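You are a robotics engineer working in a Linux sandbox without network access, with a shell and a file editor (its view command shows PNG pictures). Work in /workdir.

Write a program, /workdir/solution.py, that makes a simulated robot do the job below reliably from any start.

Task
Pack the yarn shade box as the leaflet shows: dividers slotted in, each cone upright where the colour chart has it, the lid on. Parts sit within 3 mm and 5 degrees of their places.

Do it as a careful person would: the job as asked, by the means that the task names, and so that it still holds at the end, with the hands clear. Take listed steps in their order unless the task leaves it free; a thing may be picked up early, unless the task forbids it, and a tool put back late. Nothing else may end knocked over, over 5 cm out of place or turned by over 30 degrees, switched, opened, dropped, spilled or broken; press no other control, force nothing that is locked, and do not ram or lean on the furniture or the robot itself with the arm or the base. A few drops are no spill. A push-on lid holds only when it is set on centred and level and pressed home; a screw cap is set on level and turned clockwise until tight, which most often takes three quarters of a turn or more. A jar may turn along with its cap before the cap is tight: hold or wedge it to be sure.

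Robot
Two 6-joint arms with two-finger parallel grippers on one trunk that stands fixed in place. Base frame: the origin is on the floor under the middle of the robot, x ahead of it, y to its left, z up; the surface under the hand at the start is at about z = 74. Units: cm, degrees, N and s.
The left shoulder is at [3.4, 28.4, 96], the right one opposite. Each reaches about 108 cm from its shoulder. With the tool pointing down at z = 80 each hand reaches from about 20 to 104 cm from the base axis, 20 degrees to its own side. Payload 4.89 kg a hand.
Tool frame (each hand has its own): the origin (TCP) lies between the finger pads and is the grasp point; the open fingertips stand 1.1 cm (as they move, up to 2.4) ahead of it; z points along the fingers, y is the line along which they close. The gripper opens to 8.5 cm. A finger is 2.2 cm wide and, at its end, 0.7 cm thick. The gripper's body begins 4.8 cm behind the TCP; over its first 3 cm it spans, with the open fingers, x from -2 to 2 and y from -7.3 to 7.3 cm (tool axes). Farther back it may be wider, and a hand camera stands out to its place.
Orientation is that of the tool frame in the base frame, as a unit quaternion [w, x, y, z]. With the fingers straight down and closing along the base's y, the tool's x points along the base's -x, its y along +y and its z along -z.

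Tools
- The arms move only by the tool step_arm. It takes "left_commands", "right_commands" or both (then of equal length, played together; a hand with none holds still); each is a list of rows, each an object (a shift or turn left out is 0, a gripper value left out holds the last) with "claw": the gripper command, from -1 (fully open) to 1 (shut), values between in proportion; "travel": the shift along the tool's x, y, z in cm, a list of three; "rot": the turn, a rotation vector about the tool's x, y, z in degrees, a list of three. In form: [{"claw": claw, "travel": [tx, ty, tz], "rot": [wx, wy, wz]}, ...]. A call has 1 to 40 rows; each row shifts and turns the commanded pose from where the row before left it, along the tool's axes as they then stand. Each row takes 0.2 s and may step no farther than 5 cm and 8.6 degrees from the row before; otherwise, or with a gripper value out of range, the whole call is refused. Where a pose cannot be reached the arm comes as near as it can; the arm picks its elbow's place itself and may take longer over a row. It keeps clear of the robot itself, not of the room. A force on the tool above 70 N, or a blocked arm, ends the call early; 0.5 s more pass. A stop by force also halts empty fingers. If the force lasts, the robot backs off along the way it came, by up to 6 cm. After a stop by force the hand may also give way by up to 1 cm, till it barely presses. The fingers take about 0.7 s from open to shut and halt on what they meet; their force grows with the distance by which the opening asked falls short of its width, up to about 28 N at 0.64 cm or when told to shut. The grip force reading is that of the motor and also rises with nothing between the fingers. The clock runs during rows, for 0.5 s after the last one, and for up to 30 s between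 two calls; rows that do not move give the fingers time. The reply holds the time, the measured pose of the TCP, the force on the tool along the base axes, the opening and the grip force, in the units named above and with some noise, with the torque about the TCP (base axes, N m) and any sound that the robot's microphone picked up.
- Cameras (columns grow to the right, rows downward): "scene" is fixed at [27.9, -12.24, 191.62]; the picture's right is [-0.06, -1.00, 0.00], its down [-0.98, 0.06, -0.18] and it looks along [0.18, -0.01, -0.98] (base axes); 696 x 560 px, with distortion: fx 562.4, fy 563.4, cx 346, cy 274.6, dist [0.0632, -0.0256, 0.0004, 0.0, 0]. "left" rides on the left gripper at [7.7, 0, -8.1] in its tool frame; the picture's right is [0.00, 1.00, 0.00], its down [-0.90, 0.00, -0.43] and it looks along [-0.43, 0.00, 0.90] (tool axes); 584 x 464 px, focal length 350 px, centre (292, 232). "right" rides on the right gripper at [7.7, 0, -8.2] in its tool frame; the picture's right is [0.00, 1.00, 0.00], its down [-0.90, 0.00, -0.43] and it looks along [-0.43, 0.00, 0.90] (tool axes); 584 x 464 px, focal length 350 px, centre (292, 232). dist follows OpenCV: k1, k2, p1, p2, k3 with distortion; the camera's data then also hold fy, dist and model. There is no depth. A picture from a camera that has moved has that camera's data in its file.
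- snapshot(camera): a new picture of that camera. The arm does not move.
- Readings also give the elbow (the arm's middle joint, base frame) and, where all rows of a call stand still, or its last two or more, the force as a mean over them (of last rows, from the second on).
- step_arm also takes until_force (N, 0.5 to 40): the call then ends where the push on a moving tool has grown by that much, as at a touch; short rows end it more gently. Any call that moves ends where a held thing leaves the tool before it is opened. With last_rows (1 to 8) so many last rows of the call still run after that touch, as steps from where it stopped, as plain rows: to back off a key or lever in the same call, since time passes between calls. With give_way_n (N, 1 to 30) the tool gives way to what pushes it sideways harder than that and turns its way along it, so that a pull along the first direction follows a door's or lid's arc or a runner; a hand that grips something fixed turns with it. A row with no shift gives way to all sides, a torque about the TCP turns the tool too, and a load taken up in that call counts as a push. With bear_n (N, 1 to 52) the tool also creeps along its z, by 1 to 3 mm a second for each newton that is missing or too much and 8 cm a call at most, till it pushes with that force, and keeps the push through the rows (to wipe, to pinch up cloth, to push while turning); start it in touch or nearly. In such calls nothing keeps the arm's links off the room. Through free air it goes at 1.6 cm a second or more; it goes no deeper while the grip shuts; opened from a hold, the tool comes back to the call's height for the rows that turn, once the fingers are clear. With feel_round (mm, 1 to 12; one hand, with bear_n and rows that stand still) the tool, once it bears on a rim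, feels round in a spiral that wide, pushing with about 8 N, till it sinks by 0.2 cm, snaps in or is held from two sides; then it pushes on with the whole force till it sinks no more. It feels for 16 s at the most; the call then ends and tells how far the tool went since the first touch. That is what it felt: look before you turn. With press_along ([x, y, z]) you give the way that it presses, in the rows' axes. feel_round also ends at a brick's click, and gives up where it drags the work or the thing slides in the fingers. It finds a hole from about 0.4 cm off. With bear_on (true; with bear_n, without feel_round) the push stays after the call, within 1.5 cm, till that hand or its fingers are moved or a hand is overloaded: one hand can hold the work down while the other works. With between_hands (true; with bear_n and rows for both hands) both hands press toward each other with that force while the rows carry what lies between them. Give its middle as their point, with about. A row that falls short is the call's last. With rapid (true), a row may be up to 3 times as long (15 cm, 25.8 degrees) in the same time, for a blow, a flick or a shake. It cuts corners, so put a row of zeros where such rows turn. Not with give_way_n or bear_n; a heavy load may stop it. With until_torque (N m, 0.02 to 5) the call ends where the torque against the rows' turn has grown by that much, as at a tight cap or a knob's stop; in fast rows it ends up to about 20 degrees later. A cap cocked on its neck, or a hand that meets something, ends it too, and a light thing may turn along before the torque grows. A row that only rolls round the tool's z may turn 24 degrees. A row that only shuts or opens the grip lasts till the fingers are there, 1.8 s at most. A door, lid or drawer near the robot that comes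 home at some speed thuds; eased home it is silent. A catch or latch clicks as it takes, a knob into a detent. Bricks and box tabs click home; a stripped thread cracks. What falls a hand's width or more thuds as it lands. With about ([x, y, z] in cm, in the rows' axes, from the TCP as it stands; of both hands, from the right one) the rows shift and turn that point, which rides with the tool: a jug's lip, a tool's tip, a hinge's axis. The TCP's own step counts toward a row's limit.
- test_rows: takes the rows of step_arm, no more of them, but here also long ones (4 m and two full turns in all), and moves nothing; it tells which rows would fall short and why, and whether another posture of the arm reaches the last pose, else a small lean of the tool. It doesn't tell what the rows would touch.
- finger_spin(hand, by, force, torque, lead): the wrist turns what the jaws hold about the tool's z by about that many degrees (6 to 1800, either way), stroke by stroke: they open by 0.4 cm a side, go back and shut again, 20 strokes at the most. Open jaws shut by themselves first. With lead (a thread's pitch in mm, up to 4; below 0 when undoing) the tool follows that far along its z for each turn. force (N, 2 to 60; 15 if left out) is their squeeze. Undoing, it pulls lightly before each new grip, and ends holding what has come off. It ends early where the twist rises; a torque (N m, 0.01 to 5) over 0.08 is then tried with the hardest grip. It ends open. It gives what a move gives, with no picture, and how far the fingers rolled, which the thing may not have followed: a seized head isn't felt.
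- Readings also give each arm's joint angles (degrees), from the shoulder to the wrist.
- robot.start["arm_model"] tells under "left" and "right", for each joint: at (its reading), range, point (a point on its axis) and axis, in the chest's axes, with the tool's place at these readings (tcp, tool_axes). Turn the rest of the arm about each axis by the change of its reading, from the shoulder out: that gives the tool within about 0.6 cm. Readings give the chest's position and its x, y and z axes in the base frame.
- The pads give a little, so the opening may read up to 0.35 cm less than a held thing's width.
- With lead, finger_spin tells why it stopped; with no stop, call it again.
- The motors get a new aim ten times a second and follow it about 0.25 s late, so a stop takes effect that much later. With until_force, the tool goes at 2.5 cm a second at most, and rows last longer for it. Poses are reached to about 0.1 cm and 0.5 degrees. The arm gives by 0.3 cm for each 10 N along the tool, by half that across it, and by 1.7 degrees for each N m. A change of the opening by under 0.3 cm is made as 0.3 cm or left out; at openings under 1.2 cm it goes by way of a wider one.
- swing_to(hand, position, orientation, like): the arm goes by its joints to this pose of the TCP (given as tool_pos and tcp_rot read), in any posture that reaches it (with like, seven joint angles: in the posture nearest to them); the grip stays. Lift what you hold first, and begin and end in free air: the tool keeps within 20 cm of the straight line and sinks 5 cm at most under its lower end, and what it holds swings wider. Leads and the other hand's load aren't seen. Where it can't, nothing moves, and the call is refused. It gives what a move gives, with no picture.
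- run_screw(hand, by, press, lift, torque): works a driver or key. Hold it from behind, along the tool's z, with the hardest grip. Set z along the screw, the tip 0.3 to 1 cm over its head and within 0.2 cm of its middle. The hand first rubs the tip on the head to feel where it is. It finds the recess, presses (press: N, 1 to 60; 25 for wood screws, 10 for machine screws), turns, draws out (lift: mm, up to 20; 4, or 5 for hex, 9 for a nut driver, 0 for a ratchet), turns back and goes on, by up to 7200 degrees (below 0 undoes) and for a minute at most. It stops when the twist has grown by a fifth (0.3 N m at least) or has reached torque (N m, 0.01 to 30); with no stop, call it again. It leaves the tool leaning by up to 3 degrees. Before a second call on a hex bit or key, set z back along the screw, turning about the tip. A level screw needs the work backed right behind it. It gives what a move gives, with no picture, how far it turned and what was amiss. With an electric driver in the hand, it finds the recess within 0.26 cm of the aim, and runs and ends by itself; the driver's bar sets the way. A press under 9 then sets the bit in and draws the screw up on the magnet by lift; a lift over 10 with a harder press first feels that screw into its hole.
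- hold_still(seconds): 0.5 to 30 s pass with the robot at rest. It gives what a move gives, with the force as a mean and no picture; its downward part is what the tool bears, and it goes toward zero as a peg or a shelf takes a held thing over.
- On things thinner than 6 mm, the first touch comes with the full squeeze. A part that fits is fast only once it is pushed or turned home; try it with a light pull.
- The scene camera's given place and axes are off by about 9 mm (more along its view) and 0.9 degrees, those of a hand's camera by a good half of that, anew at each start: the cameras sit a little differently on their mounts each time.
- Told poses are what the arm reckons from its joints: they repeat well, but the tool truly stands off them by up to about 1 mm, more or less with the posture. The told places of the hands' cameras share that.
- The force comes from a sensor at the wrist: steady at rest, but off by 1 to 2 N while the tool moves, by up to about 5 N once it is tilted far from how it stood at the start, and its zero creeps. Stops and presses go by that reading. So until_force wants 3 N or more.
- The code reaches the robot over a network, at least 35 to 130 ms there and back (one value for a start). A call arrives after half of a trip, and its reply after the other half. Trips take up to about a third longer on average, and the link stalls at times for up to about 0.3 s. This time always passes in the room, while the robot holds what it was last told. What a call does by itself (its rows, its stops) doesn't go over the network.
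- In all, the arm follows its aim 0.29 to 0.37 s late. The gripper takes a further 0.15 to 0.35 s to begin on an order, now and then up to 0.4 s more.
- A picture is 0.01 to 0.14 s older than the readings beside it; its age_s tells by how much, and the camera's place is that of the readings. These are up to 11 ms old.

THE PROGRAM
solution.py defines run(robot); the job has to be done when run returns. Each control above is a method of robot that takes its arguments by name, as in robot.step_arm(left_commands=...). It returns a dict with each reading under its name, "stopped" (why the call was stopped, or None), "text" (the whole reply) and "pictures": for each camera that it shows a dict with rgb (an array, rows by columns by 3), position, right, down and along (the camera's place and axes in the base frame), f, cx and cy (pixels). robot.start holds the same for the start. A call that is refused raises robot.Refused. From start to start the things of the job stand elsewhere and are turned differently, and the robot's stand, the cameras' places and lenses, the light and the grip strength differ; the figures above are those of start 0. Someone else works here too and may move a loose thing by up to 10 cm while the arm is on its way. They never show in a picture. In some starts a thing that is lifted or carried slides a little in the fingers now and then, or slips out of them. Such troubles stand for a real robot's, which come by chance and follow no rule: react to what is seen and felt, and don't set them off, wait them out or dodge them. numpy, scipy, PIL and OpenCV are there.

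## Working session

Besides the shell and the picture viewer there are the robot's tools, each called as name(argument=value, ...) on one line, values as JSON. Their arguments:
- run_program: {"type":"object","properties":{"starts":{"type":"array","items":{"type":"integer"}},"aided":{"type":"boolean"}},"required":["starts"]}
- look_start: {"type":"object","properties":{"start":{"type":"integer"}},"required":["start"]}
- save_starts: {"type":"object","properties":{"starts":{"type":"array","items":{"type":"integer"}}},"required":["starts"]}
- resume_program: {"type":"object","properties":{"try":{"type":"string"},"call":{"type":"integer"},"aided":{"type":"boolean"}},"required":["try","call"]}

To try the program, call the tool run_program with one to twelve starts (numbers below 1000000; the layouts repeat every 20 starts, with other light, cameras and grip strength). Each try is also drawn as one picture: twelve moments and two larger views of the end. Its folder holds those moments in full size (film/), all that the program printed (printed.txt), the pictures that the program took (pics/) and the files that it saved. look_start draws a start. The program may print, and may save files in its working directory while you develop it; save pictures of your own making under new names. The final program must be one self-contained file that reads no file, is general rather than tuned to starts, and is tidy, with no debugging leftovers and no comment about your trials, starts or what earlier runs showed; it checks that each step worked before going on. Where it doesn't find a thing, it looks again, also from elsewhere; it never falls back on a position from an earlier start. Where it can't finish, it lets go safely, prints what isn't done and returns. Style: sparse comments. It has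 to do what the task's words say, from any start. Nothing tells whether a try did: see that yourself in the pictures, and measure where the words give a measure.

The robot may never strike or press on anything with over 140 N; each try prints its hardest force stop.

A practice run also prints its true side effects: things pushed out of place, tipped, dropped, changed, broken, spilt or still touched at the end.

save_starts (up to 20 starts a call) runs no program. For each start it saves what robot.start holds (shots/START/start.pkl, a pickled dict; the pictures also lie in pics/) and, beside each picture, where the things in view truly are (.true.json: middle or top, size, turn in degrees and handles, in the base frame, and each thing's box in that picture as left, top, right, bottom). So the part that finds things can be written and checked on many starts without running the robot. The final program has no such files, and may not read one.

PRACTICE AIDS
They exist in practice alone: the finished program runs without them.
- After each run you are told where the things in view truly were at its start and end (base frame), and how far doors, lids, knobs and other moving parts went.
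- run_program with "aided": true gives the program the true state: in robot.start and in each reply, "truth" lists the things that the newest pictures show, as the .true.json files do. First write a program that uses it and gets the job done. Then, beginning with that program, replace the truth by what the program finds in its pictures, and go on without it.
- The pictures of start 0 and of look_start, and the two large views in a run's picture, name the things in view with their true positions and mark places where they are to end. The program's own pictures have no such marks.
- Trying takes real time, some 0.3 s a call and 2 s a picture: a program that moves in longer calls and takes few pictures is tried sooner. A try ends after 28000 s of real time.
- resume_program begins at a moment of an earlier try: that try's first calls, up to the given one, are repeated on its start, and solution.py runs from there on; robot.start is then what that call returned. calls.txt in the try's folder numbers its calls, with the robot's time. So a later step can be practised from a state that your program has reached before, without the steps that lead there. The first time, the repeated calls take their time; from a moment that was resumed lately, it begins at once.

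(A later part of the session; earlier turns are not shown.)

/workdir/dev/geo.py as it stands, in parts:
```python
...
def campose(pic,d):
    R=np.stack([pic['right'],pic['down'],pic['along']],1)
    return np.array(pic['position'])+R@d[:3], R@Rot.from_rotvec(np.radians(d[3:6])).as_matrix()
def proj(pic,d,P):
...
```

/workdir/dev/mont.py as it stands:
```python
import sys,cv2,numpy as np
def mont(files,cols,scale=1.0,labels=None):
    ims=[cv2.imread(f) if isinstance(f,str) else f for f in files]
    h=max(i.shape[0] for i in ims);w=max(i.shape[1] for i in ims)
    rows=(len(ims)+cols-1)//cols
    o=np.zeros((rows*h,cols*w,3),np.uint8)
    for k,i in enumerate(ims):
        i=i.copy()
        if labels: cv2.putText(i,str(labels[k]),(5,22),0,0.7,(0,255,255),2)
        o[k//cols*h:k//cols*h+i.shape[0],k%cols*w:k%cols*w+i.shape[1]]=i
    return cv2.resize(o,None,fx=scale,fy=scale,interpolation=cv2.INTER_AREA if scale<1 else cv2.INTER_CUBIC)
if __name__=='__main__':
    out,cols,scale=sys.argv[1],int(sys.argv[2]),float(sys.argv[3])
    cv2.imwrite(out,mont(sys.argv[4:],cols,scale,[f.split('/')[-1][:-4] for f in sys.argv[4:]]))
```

View /workdir/dev/a.png

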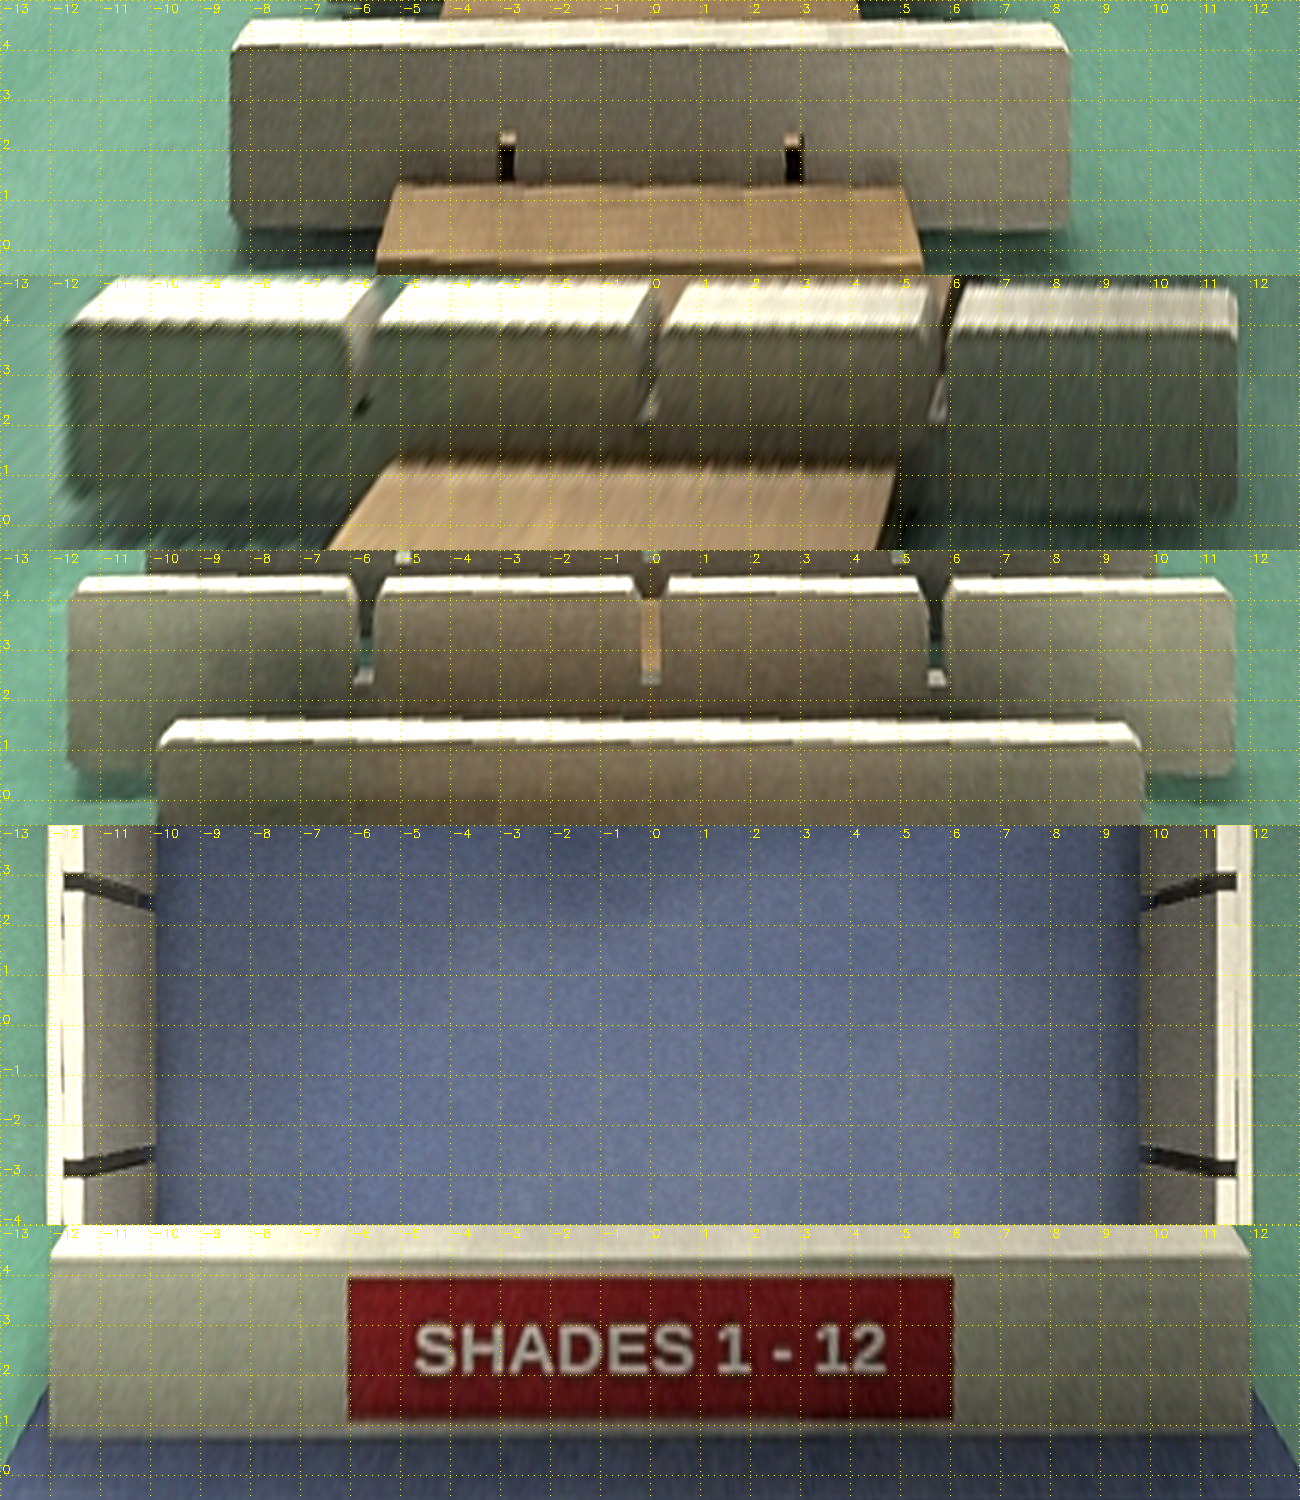

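View /workdir/dev/b.png

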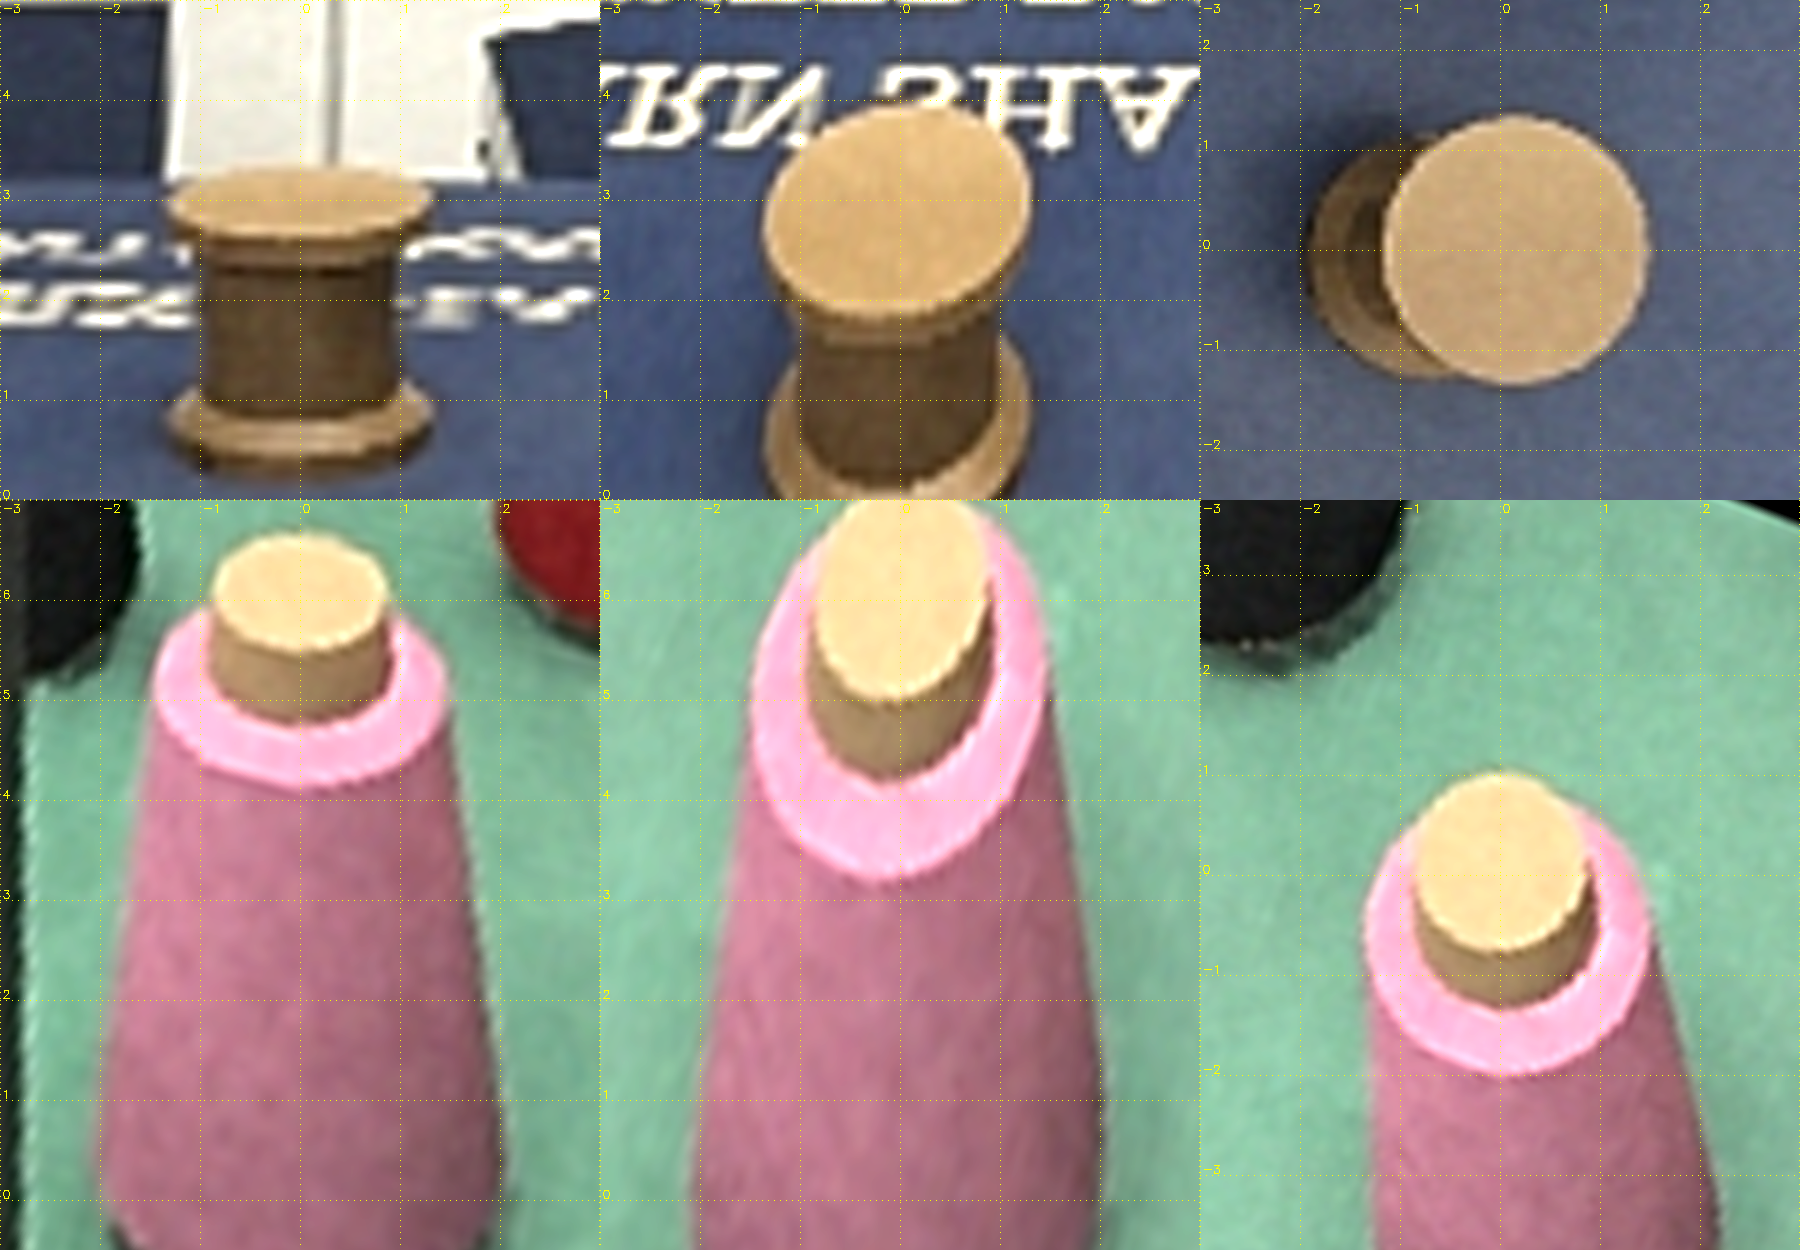

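```bash
cd /workdir; df -h . | tail -1; mkdir -p src; cat > src/a_base.py <<'E'
"""Pack the yarn shade box: long dividers, short dividers, the cones row by row, the lid."""
import cv2
import numpy as np
from scipy.optimize import least_squares, linear_sum_assignment
from scipy.spatial.transform import Rotation

# Sizes in cm. Heights are above the table. The box's label is on its -y wall.
TABLE = 74.0
FLOOR, RIM = 0.5, 4.4
OUTER, INNER, BASE = (12.05, 9.175), (11.35, 8.475), (12.55, 9.675)
PITCH = 5.75
LONG, SHORT, CARD_HEIGHT, CARD = 23.2, 16.6, 3.6, 0.3
RACK_TOP = 4.2
CONE_HEIGHT, SHOULDER, CORE_R, SHOULDER_R, FOOT_R = 6.0, 5.2, 0.87, 1.47, 2.05
LID_HEIGHT, KNOB_HEIGHT, KNOB_R = 6.55, 2.4, 1.32
OPEN = 8.5

X, Y, Z = np.eye(3)
FLIP = np.diag([-1.0, 1.0, -1.0])


class Failure(Exception):
    """A step that cannot be finished."""


def wrap(angle, period=360.0):
    return (angle + period / 2) % period - period / 2


def unit(v):
    return v / np.maximum(np.linalg.norm(v, axis=-1, keepdims=True), 1e-9)


def turn(vector):
    return Rotation.from_rotvec(np.radians(vector)).as_matrix()


def turn_of(matrix):
    return np.degrees(Rotation.from_matrix(matrix).as_rotvec())


def bearing(v):
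    return float(np.degrees(np.arctan2(v[1], v[0])))


class Pose:
    def __init__(self, p=(0, 0, 0), R=None):
        self.p = np.array(p, float)
        self.R = np.eye(3) if R is None else np.array(R, float)

    def __matmul__(self, other):
        return Pose(self(other.p), self.R @ other.R)

    def __call__(self, points):
        return np.asarray(points) @ self.R.T + self.p

    def inverse(self):
        return Pose(-self.R.T @ self.p, self.R.T)

    def shifted(self, by):
        return Pose(self.p + by, self.R)

    def raised(self, by):
        return self.shifted(by * Z)

    def at_height(self, z):
        return self.raised(z - self.p[2])

    def nudged(self, step):
        """Shifted by step[:3] and turned by step[3:] in its own axes."""
        return self @ Pose(step[:3], turn(step[3:]))

    @property
    def yaw(self):
        return bearing(self.R[:, 0])


def flat(p, yaw):
    return Pose(p, turn(yaw * Z))


def tool_axes(yaw, tilt=0.0, roll=0.0):
    """Fingers down. They lean away from the camera's side when tilt is negative."""
    return Rotation.from_euler("ZYX", [yaw, tilt, roll], degrees=True).as_matrix() @ FLIP


def tool_angles(R):
    return Rotation.from_matrix(R @ FLIP).as_euler("ZYX", degrees=True)


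def fingertip(opening):
    """How far the fingertips stand ahead of the TCP."""
    return 1.1 + 5.7 * (np.sqrt(1 - (opening / 11.4 - 0.103) ** 2) - 0.767)


E
cat > src/b_arm.py <<'E'
class Arm:
    """One arm with its gripper and its camera."""

    def __init__(self, robot, side):
        self.robot, self.side = robot, side
        self.sign = 1 if side == "left" else -1
        self.reading = robot.start
        model = robot.start["arm_model"][side]
        used = [i for i, axis in enumerate(model["axis"]) if np.any(axis)]
        chest = np.array(robot.start["chest position"])
        self.points = np.array(model["point"])[used] + chest
        self.axes = unit(np.array(model["axis"])[used])
        self.home = np.array(model["at"])[used]
        self.ranges = np.array(model["range"])[used]
        self.home_pose = Pose(model["tcp"] + chest, np.array(model["tool_axes"]).T)
        self.aim = self.pose
        self.mount = np.zeros(6)
        self.table = TABLE

    @property
    def pose(self):
        w, *xyz = self.reading[self.side + "_tcp_rot"]
        return Pose(self.reading[self.side + "_tool_pos"], Rotation.from_quat([*xyz, w]).as_matrix())

    @property
    def opening(self):
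        return self.reading[self.side + "_grip_width"]

    @property
    def wrench(self):
        return np.r_[self.reading[self.side + "_force"], self.reading[self.side + "_moment"]]

    def heading(self, p):
        """The direction of the arm's plane when its tool is at p."""
        d = p[:2] - self.points[0, :2]
        return bearing(d) + self.sign * np.degrees(np.arcsin(min(13.0 / np.linalg.norm(d), 1)))

    def angles(self, pose):
        yaw, tilt, roll = tool_angles(pose.R)
        heading = self.heading(pose.p)
        return np.array([heading + wrap(yaw - heading), tilt, roll])

    def forward(self, joints):
        frame, points, axes = Pose(), [], []
        for point, axis, angle in zip(self.points, self.axes, joints - self.home):
            points.append(frame(point))
            axes.append(frame.R @ axis)
            R = turn(axis * angle)
            frame = frame @ Pose(point - R @ point, R)
        return frame @ self.home_pose, np.array(points), np.array(axes)

    def solve(self, pose):
        """Joint angles for a pose, or None."""
        joints = self.home.copy()
        pan = self.heading(pose.p) - self.heading(self.home_pose.p)
        joints[0] += pan * self.axes[0, 2]
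        joints[5] += (self.angles(pose)[0] - self.angles(self.home_pose)[0] - pan) * self.axes[5, 2]
        for _ in range(30):
            now, points, axes = self.forward(joints)
            error = np.r_[pose.p - now.p, 20 * np.radians(turn_of(pose.R @ now.R.T))]
            if np.linalg.norm(error) < 0.05:
                return joints
            J = np.c_[np.cross(axes, now.p - points), 20 * axes].T
            step = np.degrees(np.linalg.solve(J.T @ J + np.eye(6), J.T @ error))
            joints += step * min(1, 25 / np.abs(step).max())
        return None

    def reaches(self, *poses):
        for pose in poses:
            joints = self.solve(pose)
            if joints is None or not 22 < joints[2] < 156 or abs(joints[4] - 90) > 65:
                return False
            if np.any(joints < self.ranges[:, 0] + 6) or np.any(joints > self.ranges[:, 1] - 6):
                return False
        return True

    def send(self, rows, **options):
        self.reading = self.robot.step_arm(**{self.side + "_commands": rows}, **options)
        return self.reading["stopped"]

    def path(self, start, end, speed):
        a, b = self.angles(start), self.angles(end)
        length = max(np.linalg.norm(end.p - start.p) / speed, np.linalg.norm(b - a) / 7.5, 1e-3)
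        steps = np.ones(int(np.ceil(length)))
        if speed > 1 and len(steps) > 1:
            steps = np.r_[0.3, 0.7, steps[1:], 0.6, 0.2]
        return [Pose(start.p + t * (end.p - start.p), tool_axes(*(a + t * (b - a))))
                for t in np.cumsum(steps) / steps.sum()]

    def follow(self, poses, opening=None, rest=0, **options):
        """Runs through the poses and returns why it stopped early, or None."""
        poses = poses + poses[-1:] * rest
        for first in range(0, len(poses), 40):
            rows = []
            for pose in poses[first:first + 40]:
                step = self.aim.inverse() @ pose
                rows.append({"travel": step.p.tolist(), "rot": turn_of(step.R).tolist()})
                self.aim = pose
            if opening is not None:
                rows[0]["claw"] = 1 - 2 * opening / OPEN
            stopped = self.send(rows, **options)
            miss = self.aim.inverse() @ self.pose
            if stopped or np.linalg.norm(miss.p) > 0.5 or np.linalg.norm(turn_of(miss.R)) > 1.5:
                self.aim = self.pose
            if stopped:
                return stopped
        return None

    def move(self, *goals, speed=4.5, **options):
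        poses = [self.aim]
        for goal in goals:
            poses += self.path(poses[-1], goal, speed)
        return self.follow(poses[1:], **options)

    def feel(self, goal, force=5.0, speed=0.5, **options):
        """A slow move that ends at a touch."""
        return self.move(goal, speed=speed, until_force=force, **options)

    def settle(self, goal, within=0.03, degrees=0.13, tries=4):
        """Reaches a pose exactly. Tiny steps are ignored by the arm, so each trim comes from above."""
        for _ in range(tries):
            stopped = self.follow(self.path(self.aim, goal.raised(0.3), 1.0) + [goal], rest=1)
            if stopped:
                return stopped
            now = self.aim = self.pose
            if np.linalg.norm((now.p - goal.p)[:2]) < within \
                    and np.linalg.norm(turn_of(now.R.T @ goal.R)) < degrees:
                break
        return None

    def grip(self, opening):
        self.send([{"claw": 1 - 2 * opening / OPEN}, {}])
        return self.opening

    def look(self):
        return View(self.robot.snapshot(camera=self.side)["pictures"][self.side], self)

    def vantage(self, target, distance, yaw, tilt=0.0):
        """The tool pose whose camera looks at the target from that far."""
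        R = tool_axes(yaw, tilt)
        return Pose(target - R @ (np.array([7.7, 0, -8.2]) + distance * np.array([-0.43, 0, 0.903])), R)


E
cat > src/c_view.py <<'E'
class View:
    """A picture of a hand camera, with the geometry to measure in it."""

    def __init__(self, picture, arm):
        self.arm, self.tool, self.opening = arm, arm.pose, arm.opening
        self.rgb = cv2.GaussianBlur(np.asarray(picture["rgb"], np.float32), (0, 0), 0.7)
        self.grey = self.rgb @ np.float32([0.55, 0.3, 0.15])
        self.told = Pose(picture["position"], np.array([picture[k] for k in ("right", "down", "along")]).T)
        self.f, self.centre = picture["f"], np.array([picture["cx"], picture["cy"]]) - 0.5
        self.camera = self.told.nudged(arm.mount)
        self.clear = np.zeros(self.grey.shape, np.uint8)
        self.clear[4:-4, 4:-4] = 1
        self.hide_fingers()

    def hide_fingers(self):
        tip, gap = fingertip(self.opening), self.opening / 2
        grow = 0.1 if self.arm.mount.any() else 0.5
        for side in (-1, 1):
            for sections in (((1.1, gap, gap + 0.7, tip), (1.1, gap, gap + 0.8, tip - 3.8)),
                             ((0.8, gap + 0.5, gap + 1.3, tip - 0.8), (1.5, gap, gap + 2.0, tip - 4.2)),
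                             ((1.9, gap, gap + 1.6, tip - 3.9), (1.9, 0, gap + 5.5, tip - 6.0))):
                corners = [(s * (x + grow), side * y, z + grow) for x, near, far, z in sections
                           for s in (-1, 1) for y in (near - grow, far + grow)]
                self.hide(self.tool(corners))

    def hide(self, corners):
        pixels = np.clip(self.project(corners), -3000, 3000).astype(np.int32)
        cv2.fillConvexPoly(self.clear, cv2.convexHull(pixels), 0)

    def project(self, points):
        q = (np.asarray(points) - self.camera.p) @ self.camera.R
        return q[..., :2] / np.maximum(q[..., 2:], 0.01) * self.f + self.centre

    def ray(self, pixels):
        q = (np.asarray(pixels) - self.centre) / self.f
        return np.concatenate([q, np.ones_like(q[..., :1])], -1) @ self.camera.R.T

    def on_plane(self, pixels, z):
        ray = self.ray(pixels)
        return self.camera.p + ray * ((z - self.camera.p[2]) / np.minimum(ray[..., 2:], -1e-3))

    def sample(self, image, pixels):
        shape = pixels.shape[:-1]
        grid = np.clip(pixels, -9, 9999).astype(np.float32).reshape(-1, shape[-1], 2)
        return cv2.remap(image, grid, None, cv2.INTER_LINEAR).reshape(shape + image.shape[2:])

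    def colours(self, points):
        """The colours at the points, and which of them can be seen."""
        pixels = self.project(points)
        return self.sample(self.rgb, pixels), self.sample(self.clear, pixels) > 0

    def edges(self, points, along, toward, reach, coloured=False):
        """Seeks each model edge within reach pixels; the bright side lies in the toward direction."""
        pixels = self.project(points)
        tangent = unit(self.project(points + 0.05 * along) - pixels)
        normal = tangent[:, ::-1] * [1, -1]
        normal *= np.sign(((self.project(points + 0.05 * toward) - pixels) * normal).sum(1))[:, None]
        offsets = np.arange(-reach - 1.5, reach + 1.6, 0.5)
        line = pixels[:, None] + offsets[:, None] * normal[:, None]
        image = self.rgb if coloured else self.grey
        profile = sum(self.sample(image, line + k * tangent[:, None]) for k in (-1.5, 0, 1.5)) / 3
        slope = profile[:, 4:] - profile[:, :-4]
        if coloured:
            slope = np.linalg.norm(slope, axis=2)
        offsets, rows = offsets[2:-2], np.arange(len(points))
        peaks = (slope[:, 1:-1] >= slope[:, :-2]) & (slope[:, 1:-1] >= slope[:, 2:])
        best = (slope[:, 1:-1] * peaks * (1 - 0.5 * np.abs(offsets[1:-1]) / reach)).argmax(1)
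        a, b, c = (slope[rows, best + k] for k in range(3))
        shift = offsets[best + 1] + np.clip(0.25 * (a - c) / np.minimum(a - 2 * b + c, -1e-6), -0.3, 0.3)
        found = pixels + shift[:, None] * normal
        visible = (self.sample(self.clear, pixels) > 0) & (self.sample(self.clear, found) > 0)
        return found, normal, visible, visible & peaks[rows, best] & (b > 7)


def segments(*lines, spacing=0.45):
    """Edge points from (start, end, toward the bright side)."""
    parts = []
    for start, end, toward in lines:
        start, end = np.array(start, float), np.array(end, float)
        points = np.linspace(start, end, max(2, int(np.linalg.norm(end - start) / spacing) + 1))
        parts.append([points, np.tile(unit(end - start), (len(points), 1)), np.tile(toward, (len(points), 1))])
    return np.concatenate(parts, axis=1)


def rectangle(half, z, inward=1, margin=0.5):
    a, b = half
    return segments(*[((margin - a, s * b, z), (a - margin, s * b, z), -s * inward * Y) for s in (-1, 1)],
                    *[((s * a, margin - b, z), (s * a, b - margin, z), -s * inward * X) for s in (-1, 1)])


def circle(radius, z, count=32):
    angle = np.arange(count) * 2 * np.pi / count
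    out = np.c_[np.cos(angle), np.sin(angle), 0 * angle]
    return np.array([radius * out + z * Z, np.cross(Z, out), -out])


def placed(model, pose):
    return pose(model[0]), model[1] @ pose.R.T, model[2] @ pose.R.T


def fit(views, model, pose, slack, reaches=(6, 3, 2), coloured=False):
    """Fits a model's edges to the views; slack is how far each of the pose's six values may go.

    Returns the pose and the share of the visible edge that agrees with it.
    """
    slack = np.array(slack, float)
    free, x = slack > 0, np.zeros(6)

    def errors(values):
        x[free] = values
        points = pose.nudged(x)(model[0])
        return np.concatenate([((view.project(points) - found) * normal).sum(1)[good]
                               for view, (found, normal, _, good) in zip(views, seen)])

    for reach in reaches:
        seen = [view.edges(*placed(model, pose.nudged(x)), reach, coloured) for view in views]
        if sum(s[3].sum() for s in seen) < 8:
            return pose, 0.0
        solved = least_squares(lambda v: np.r_[errors(v), 0.5 * v / slack[free]], x[free],
                               loss="cauchy", f_scale=reach / 4, x_scale=1.0, max_nfev=15, ftol=1e-4)
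        agreeing = (np.abs(errors(solved.x)) < 1.0).sum()
    return pose.nudged(x), agreeing / sum(s[2].sum() for s in seen)


def plan_view(view, centre, radius, z, cell, yaw=0.0):
    """Points of a square grid on a level plane: columns along the yaw's x, rows along its y."""
    ticks = np.arange(-radius, radius + cell / 2, cell)
    R = turn(yaw * Z)
    points = np.r_[centre[:2], z] + ticks[None, :, None] * R[:, 0] + ticks[:, None, None] * R[:, 1]
    return points, view.project(points)


def offset(image, rows, columns):
    return np.roll(image, (-int(round(rows)), -int(round(columns))), (0, 1))


def ridges(grey, clear, gap):
    """How clearly each cell lies on a bright strip that runs along the rows, and where that is known."""
    level = cv2.blur(np.log(grey + 12), (3, 1))
    known = clear * offset(clear, gap, 0) * offset(clear, -gap, 0)
    rise = level - np.maximum(offset(level, gap, 0), offset(level, -gap, 0))
    return np.clip(rise / 0.15, 0, 1) * known, known


def run_mean(image, length):
    return cv2.blur(image, (int(length) | 1, 1), borderType=cv2.BORDER_CONSTANT)


E
cat > src/d_find.py <<'E'
RIM_EDGES = np.concatenate([rectangle(OUTER, RIM), rectangle(INNER, RIM, -1)], axis=1)
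LID_EDGES = rectangle(BASE, LID_HEIGHT)
LEVEL = (3, 3, 0, 0, 0, 10)


def card_edges(length):
    """The top face of a divider, whose frame lies in the middle of that face."""
    end = length / 2 - 0.12
    lines = [((0.4 - end, s * CARD / 2, 0), (end - 0.4, s * CARD / 2, 0), -s * Y) for s in (-1, 1)]
    tips = [((s * end, -0.03, -0.08), (s * end, 0.03, -0.08), -s * X) for s in (-1, 1)]
    return segments(*lines, *tips * 3)


def find_box(view, centre, radius):
    """The box's pose up to a half turn, or None."""
    cell, z, best = 0.3, view.arm.table + RIM, []
    a, b = (np.array(OUTER) + INNER) / 2 / cell
    for yaw in np.arange(0, 90, 2.0):
        points, pixels = plan_view(view, centre, radius + 16, z, cell, yaw)
        grey, clear = view.sample(view.grey, pixels), np.float32(view.sample(view.clear, pixels))
        maps = ridges(grey, clear, 2), ridges(grey.T.copy(), clear.T.copy(), 2)
        for quarter in (0, 1):
            scores, weights = [], []
            for way, (length, away) in enumerate(((a, b), (b, a))):
                for store, image in zip((scores, weights), maps[way ^ quarter]):
                    mean = run_mean(image, 2 * length)
                    store += [offset(mean, s * away, 0).T if way ^ quarter else offset(mean, s * away, 0)
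                              for s in (-1, 1)]
            total = sum(scores) / (sum(weights) + 0.8)
            at = np.unravel_index(total.argmax(), total.shape)
            best.append((total[at], flat(points[at] - RIM * Z, yaw + 90 * quarter)))
    fits = [fit([view], RIM_EDGES, pose, LEVEL) for _, pose in sorted(best, key=lambda c: -c[0])[:3]]
    pose, share = max(fits, key=lambda f: f[1])
    return pose if share > 0.6 and rim_in_view(view, pose) else None


def rim_in_view(view, box):
    """Whether enough of the rim shows to fix the box both ways."""
    seen = view.colours(box(RIM_EDGES[0]))[1]
    lengthwise = np.abs(RIM_EDGES[1][:, 0]) > 0.5
    return (seen & lengthwise).sum() >= 16 and (seen & ~lengthwise).sum() >= 16


def label_evidence(view, box):
    """Positive if the label is seen on the -y wall or is missing from the +y wall, else negative."""
    evidence = 0.0
    eye = box.inverse()(view.camera.p)
    for side in (-1, 1):
        if (side * eye[1] - OUTER[1]) / eye[2] > 0.2:
            points = [(x, side * OUTER[1], z) for x in np.linspace(-5.5, 5.5, 23) for z in (1.6, 3.5)]
            rgb, seen = view.colours(box(points))
            if seen.sum() > 25:
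                red = rgb[seen, 0] > 1.6 * rgb[seen, 1:].max(1)
                evidence -= side * (2 * red.mean() - 1)
    return evidence


def find_cards(view, centre, radius, z):
    """Standing dividers whose top is at height z, as (length, pose)."""
    cell, found = 0.15, []
    for yaw in np.arange(0, 180, 1.5):
        points, pixels = plan_view(view, centre, radius + 13, z, cell, yaw)
        ridge, _ = ridges(view.sample(view.grey, pixels), np.float32(view.sample(view.clear, pixels)), 3)
        for length in (LONG, SHORT):
            cells = length / cell
            ends = run_mean(ridge, 9)
            score = run_mean(ridge, cells) - 0.2 * sum(offset(ends, 0, s * (cells / 2 + 7)) for s in (-1, 1))
            for _ in range(5):
                row, column = np.unravel_index(score.argmax(), score.shape)
                if score[row, column] < 0.6:
                    break
                found.append((score[row, column], length, flat(points[row, column], yaw)))
                score[max(row - 8, 0):row + 9, max(column - 80, 0):column + 81] = 0
    cards, tried = [], []
    for _, length, pose in sorted(found, key=lambda c: -c[0]):
        if not any(np.all(np.abs(other.inverse()(pose.p)[:2]) < (12, 1.5)) for other in tried):
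            tried.append(pose)
            pose, share = fit([view], card_edges(length), pose, LEVEL, (4, 2, 2))
            if share > 0.6:
                cards.append((length, pose))
    return cards


def find_lid(view, centre, radius, z):
    """The pose of the lid whose lower edge is at height z, or None."""
    cell, best = 0.3, []
    navy = np.clip((np.log((view.rgb[..., 2] + 8) / (view.rgb[..., :2].mean(2) + 8)) - 0.1) / 0.15, 0, 1)
    for yaw in np.arange(0, 180, 3.0):
        points, pixels = plan_view(view, centre, radius + 16, z + LID_HEIGHT, cell, yaw)
        vote = (2 * view.sample(navy, pixels) - 1) * view.sample(view.clear, pixels)
        inside, around = (cv2.boxFilter(vote, -1, tuple(int(2 * (h + more) / cell) | 1 for h in BASE),
                                        normalize=False) for more in (0, 1.5))
        score = (1.5 * inside - 0.5 * around) * cell ** 2 / (4 * BASE[0] * BASE[1])
        at = np.unravel_index(score.argmax(), score.shape)
        best.append((score[at], flat(points[at] - LID_HEIGHT * Z, yaw)))
    score, pose = max(best, key=lambda c: c[0])
    pose, share = fit([view], LID_EDGES, pose, LEVEL, (14, 8, 4, 2), coloured=True)
    return pose, score, share


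def find_discs(view, centre, radius, z, size):
    """Middles of tan discs of that radius at height z: the cones' cores or the lid's knob."""
    cell = size / 7
    points, pixels = plan_view(view, centre, radius + 2 * size, z, cell)
    colour = cv2.GaussianBlur(np.log(view.sample(view.rgb, pixels) + 10), (0, 0), 0.8)
    middle = cv2.blur(colour, (5, 5))
    score = np.zeros(colour.shape[:2], np.float32)
    for x, y, _ in circle(1, 0, 16)[0]:
        inside, outside = (np.linalg.norm(offset(colour, r * y, r * x) - middle, axis=2) for r in (4.8, 9.2))
        score += (np.minimum(outside / 0.25, 1) - np.minimum(inside / 0.2, 1.5)) / 16
    warm, yellow = middle[..., 0] - middle[..., 1], middle[..., 1] - middle[..., 2]
    score *= (warm > 0.05) & (warm < 0.42) & (yellow > 0.1) & (yellow < 0.62) & (view.sample(view.clear, pixels) > 0)
    peaks = (score > 0.4) & (score == cv2.dilate(score, np.ones((15, 15))))
    discs = []
    for point in points[peaks]:
        pose, share = fit([view], circle(size, 0), Pose(point), (1, 1, 0, 0, 0, 0), (3, 2), coloured=True)
        if share > 0.6 and view.colours(pose(circle(size, 0)[0]))[1].mean() > 0.7:
            discs.append(pose.p)
    return discs


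def shade_of(view, top):
    """The yarn's colour on the shoulder of an upright cone, relative to its core, which is lit alike."""
    ring = top + circle(1.2, SHOULDER - CONE_HEIGHT)[0]
    apart = np.linalg.norm(view.on_plane(view.project(ring), top[2]) - top, axis=1)
    toward = (ring - top)[:, :2] @ (view.camera.p - top)[:2]
    rgb, seen = view.colours(ring)
    use = seen & (apart > CORE_R + 0.25) & (toward >= np.median(toward))
    if use.sum() < 4:
        return None
    core = np.median(view.colours(top + circle(0.4, 0, 12)[0])[0], axis=0)
    return np.log((np.median(rgb[use], axis=0) + 0.15 * core.mean()) / (core + 0.15 * core.mean()))


E
cat > dev/lib.py <<'E'
import sys,glob,json,pickle,time,os
sys.path.insert(0,'/workdir/dev')
for f in sorted(glob.glob('/workdir/src/[a-y]_*.py')): exec(compile(open(f).read(),f,'exec'))
from mont import mont
np.set_printoptions(suppress=True,linewidth=200,precision=3)
class FakeArm:
    def __init__(s,pose,opening,mount=None,table=74.0): s.pose=pose;s.opening=opening;s.mount=np.zeros(6) if mount is None else np.array(mount);s.table=table
CAM=Pose([7.7,0,-8.2],np.array([[0,1,0],[-.903,0,-.43],[-.43,0,.903]]).T)
def mkview(pic,opening=8.5,mount=None):
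    told=Pose(pic['position'], np.array([pic[k] for k in ("right","down","along")]).T)
    return View(pic,FakeArm(told@CAM.inverse(),opening,mount))
def draw(v,items=(),gain=1.0,mask=True):
    im=np.clip(v.rgb[...,::-1]*gain,0,255).astype(np.uint8).copy()
    if mask:
        c,_=cv2.findContours(v.clear,cv2.RETR_LIST,cv2.CHAIN_APPROX_SIMPLE); cv2.drawContours(im,c,-1,(255,0,255),1)
    for P in items:
        for u in np.atleast_2d(v.project(P)):
            if abs(u).max()<5000: cv2.circle(im,(int(u[0]*16),int(u[1]*16)),10,(0,0,255),-1,cv2.LINE_AA,4)
    return im
E
cat > dev/t1.py <<'E'
from lib import *
log=pickle.load(open('runs/003_start0/log.pkl','rb'))
d=np.load('dev/cal0.npy')[:6]
ims=[]
for i in (0,7,10,12,13,15):
    v=mkview(log[i]['pic'],8.5,d); it=[]
    c=v.on_plane(v.centre,78)
    t=time.time(); b=find_box(v,c,15); t1=time.time()
    if b is not None: it.append(b(RIM_EDGES[0])); print('box',b.p,b.yaw,label_evidence(v,b))
    cs=find_cards(v,c,12,78.2); t2=time.time()
    for L,p in cs: it.append(p(card_edges(L)[0])); print('card',L,p.p,round(p.yaw,2))
    l=find_lid(v,c,15,74); t3=time.time(); print('lid',l[0].p,l[0].yaw,l[1:]); it.append(l[0](LID_EDGES[0])) if l[1]>.5 else 0
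    print('knob',find_discs(v,c,15,82.95,KNOB_R))
    print(i,np.array([t1-t,t2-t1,t3-t2]))
    ims.append(draw(v,it))
for i,w in ((22,8.5),(25,4.24),(27,.88)):
    v=mkview(log[i+0]['pic'],{22:8.5,25:4.24,27:.88}[i]); c=v.on_plane(v.centre,80)
    t=time.time();ds=find_discs(v,c,30,80,CORE_R); print(len(ds),time.time()-t)
    ims.append(draw(v,[p+circle(CORE_R,0,12)[0] for p in ds],1.5))
cv2.imwrite('dev/a.png',mont(ims,3))
E
python3 dev/t1.py
```

```text
/dev/vda        252G  1.5G   80G   2% /
box [59.31 -5.98 74.  ] 67.84131875882882 0.0
card 16.6 [ 53.834 -16.675  78.2  ] 157.7
card 16.6 [62.701  5.094 78.2  ] 157.82
lid [ 66.396 -34.453  74.   ] 90.85700441000681 (np.float32(0.14681534), np.float64(0.7741935483870968))
knob []
0 [0.199 1.01  0.2  ]
box [59.302 -5.977 74.   ] 67.87104270203163 -1.0
card 16.6 [63.782  5.175 78.2  ] 157.73
card 16.6 [ 54.732 -17.112  78.2  ] 157.92
lid [ 64.294 -28.483  74.   ] 149.1415894229354 (np.float32(0.34808087), np.float64(0.2336448598130841))
knob []
7 [0.189 0.976 0.166]
card 16.6 [ 35.778 -34.773  78.2  ] 88.94
card 16.6 [ 41.834 -34.896  78.2  ] 88.94
card 16.6 [ 38.811 -34.836  78.2  ] 88.96
card 23.2 [ 44.858 -34.947  78.2  ] 88.95
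card 23.2 [ 47.886 -35.004  78.2  ] 88.95
lid [ 62.634 -35.055  74.   ] 90.74988941080635 (np.float32(0.23161632), np.float64(1.0))
knob []
10 [0.198 0.943 0.177]
box [61.03  -9.499 74.   ] 157.86742697761184 0.0
card 16.6 [ 41.81  -34.538  78.2  ] 89.0
card 16.6 [ 38.786 -34.486  78.2  ] 89.01
card 16.6 [ 35.764 -34.711  78.2  ] 89.04
card 23.2 [ 44.835 -34.605  78.2  ] 88.97
card 23.2 [ 47.837 -35.506  78.2  ] 88.96
lid [ 60.488 -38.013  74.   ] 90.7257624207867 (np.float32(0.5275049), np.float64(0.803030303030303))
knob []
12 [0.228 0.995 0.169]
box [59.28  -5.786 74.   ] 67.84022745054853 0.0
card 16.6 [ 58.264 -17.647  78.2  ] 157.91
lid [ 65.718 -37.955  74.   ] 90.71864999252756 (np.float32(0.77315104), np.float64(0.480225988700565))
knob []
13 [0.206 0.994 0.173]
box [59.33  -5.772 74.   ] 67.80483991432409 -1.0
card 23.2 [ 44.697 -34.905  78.2  ] 88.92
card 16.6 [ 47.655 -38.257  78.2  ] 88.91
card 16.6 [ 41.726 -32.105  78.2  ] 88.95
lid [ 66.459 -37.803  74.   ] 90.82611555099045 (np.float32(0.72903323), np.float64(0.5947368421052631))
knob [array([ 66.397, -37.827,  82.95 ])]
15 [0.197 1.061 0.193]
11 0.2733614444732666
2 0.2654714584350586
5 0.24134397506713867
```

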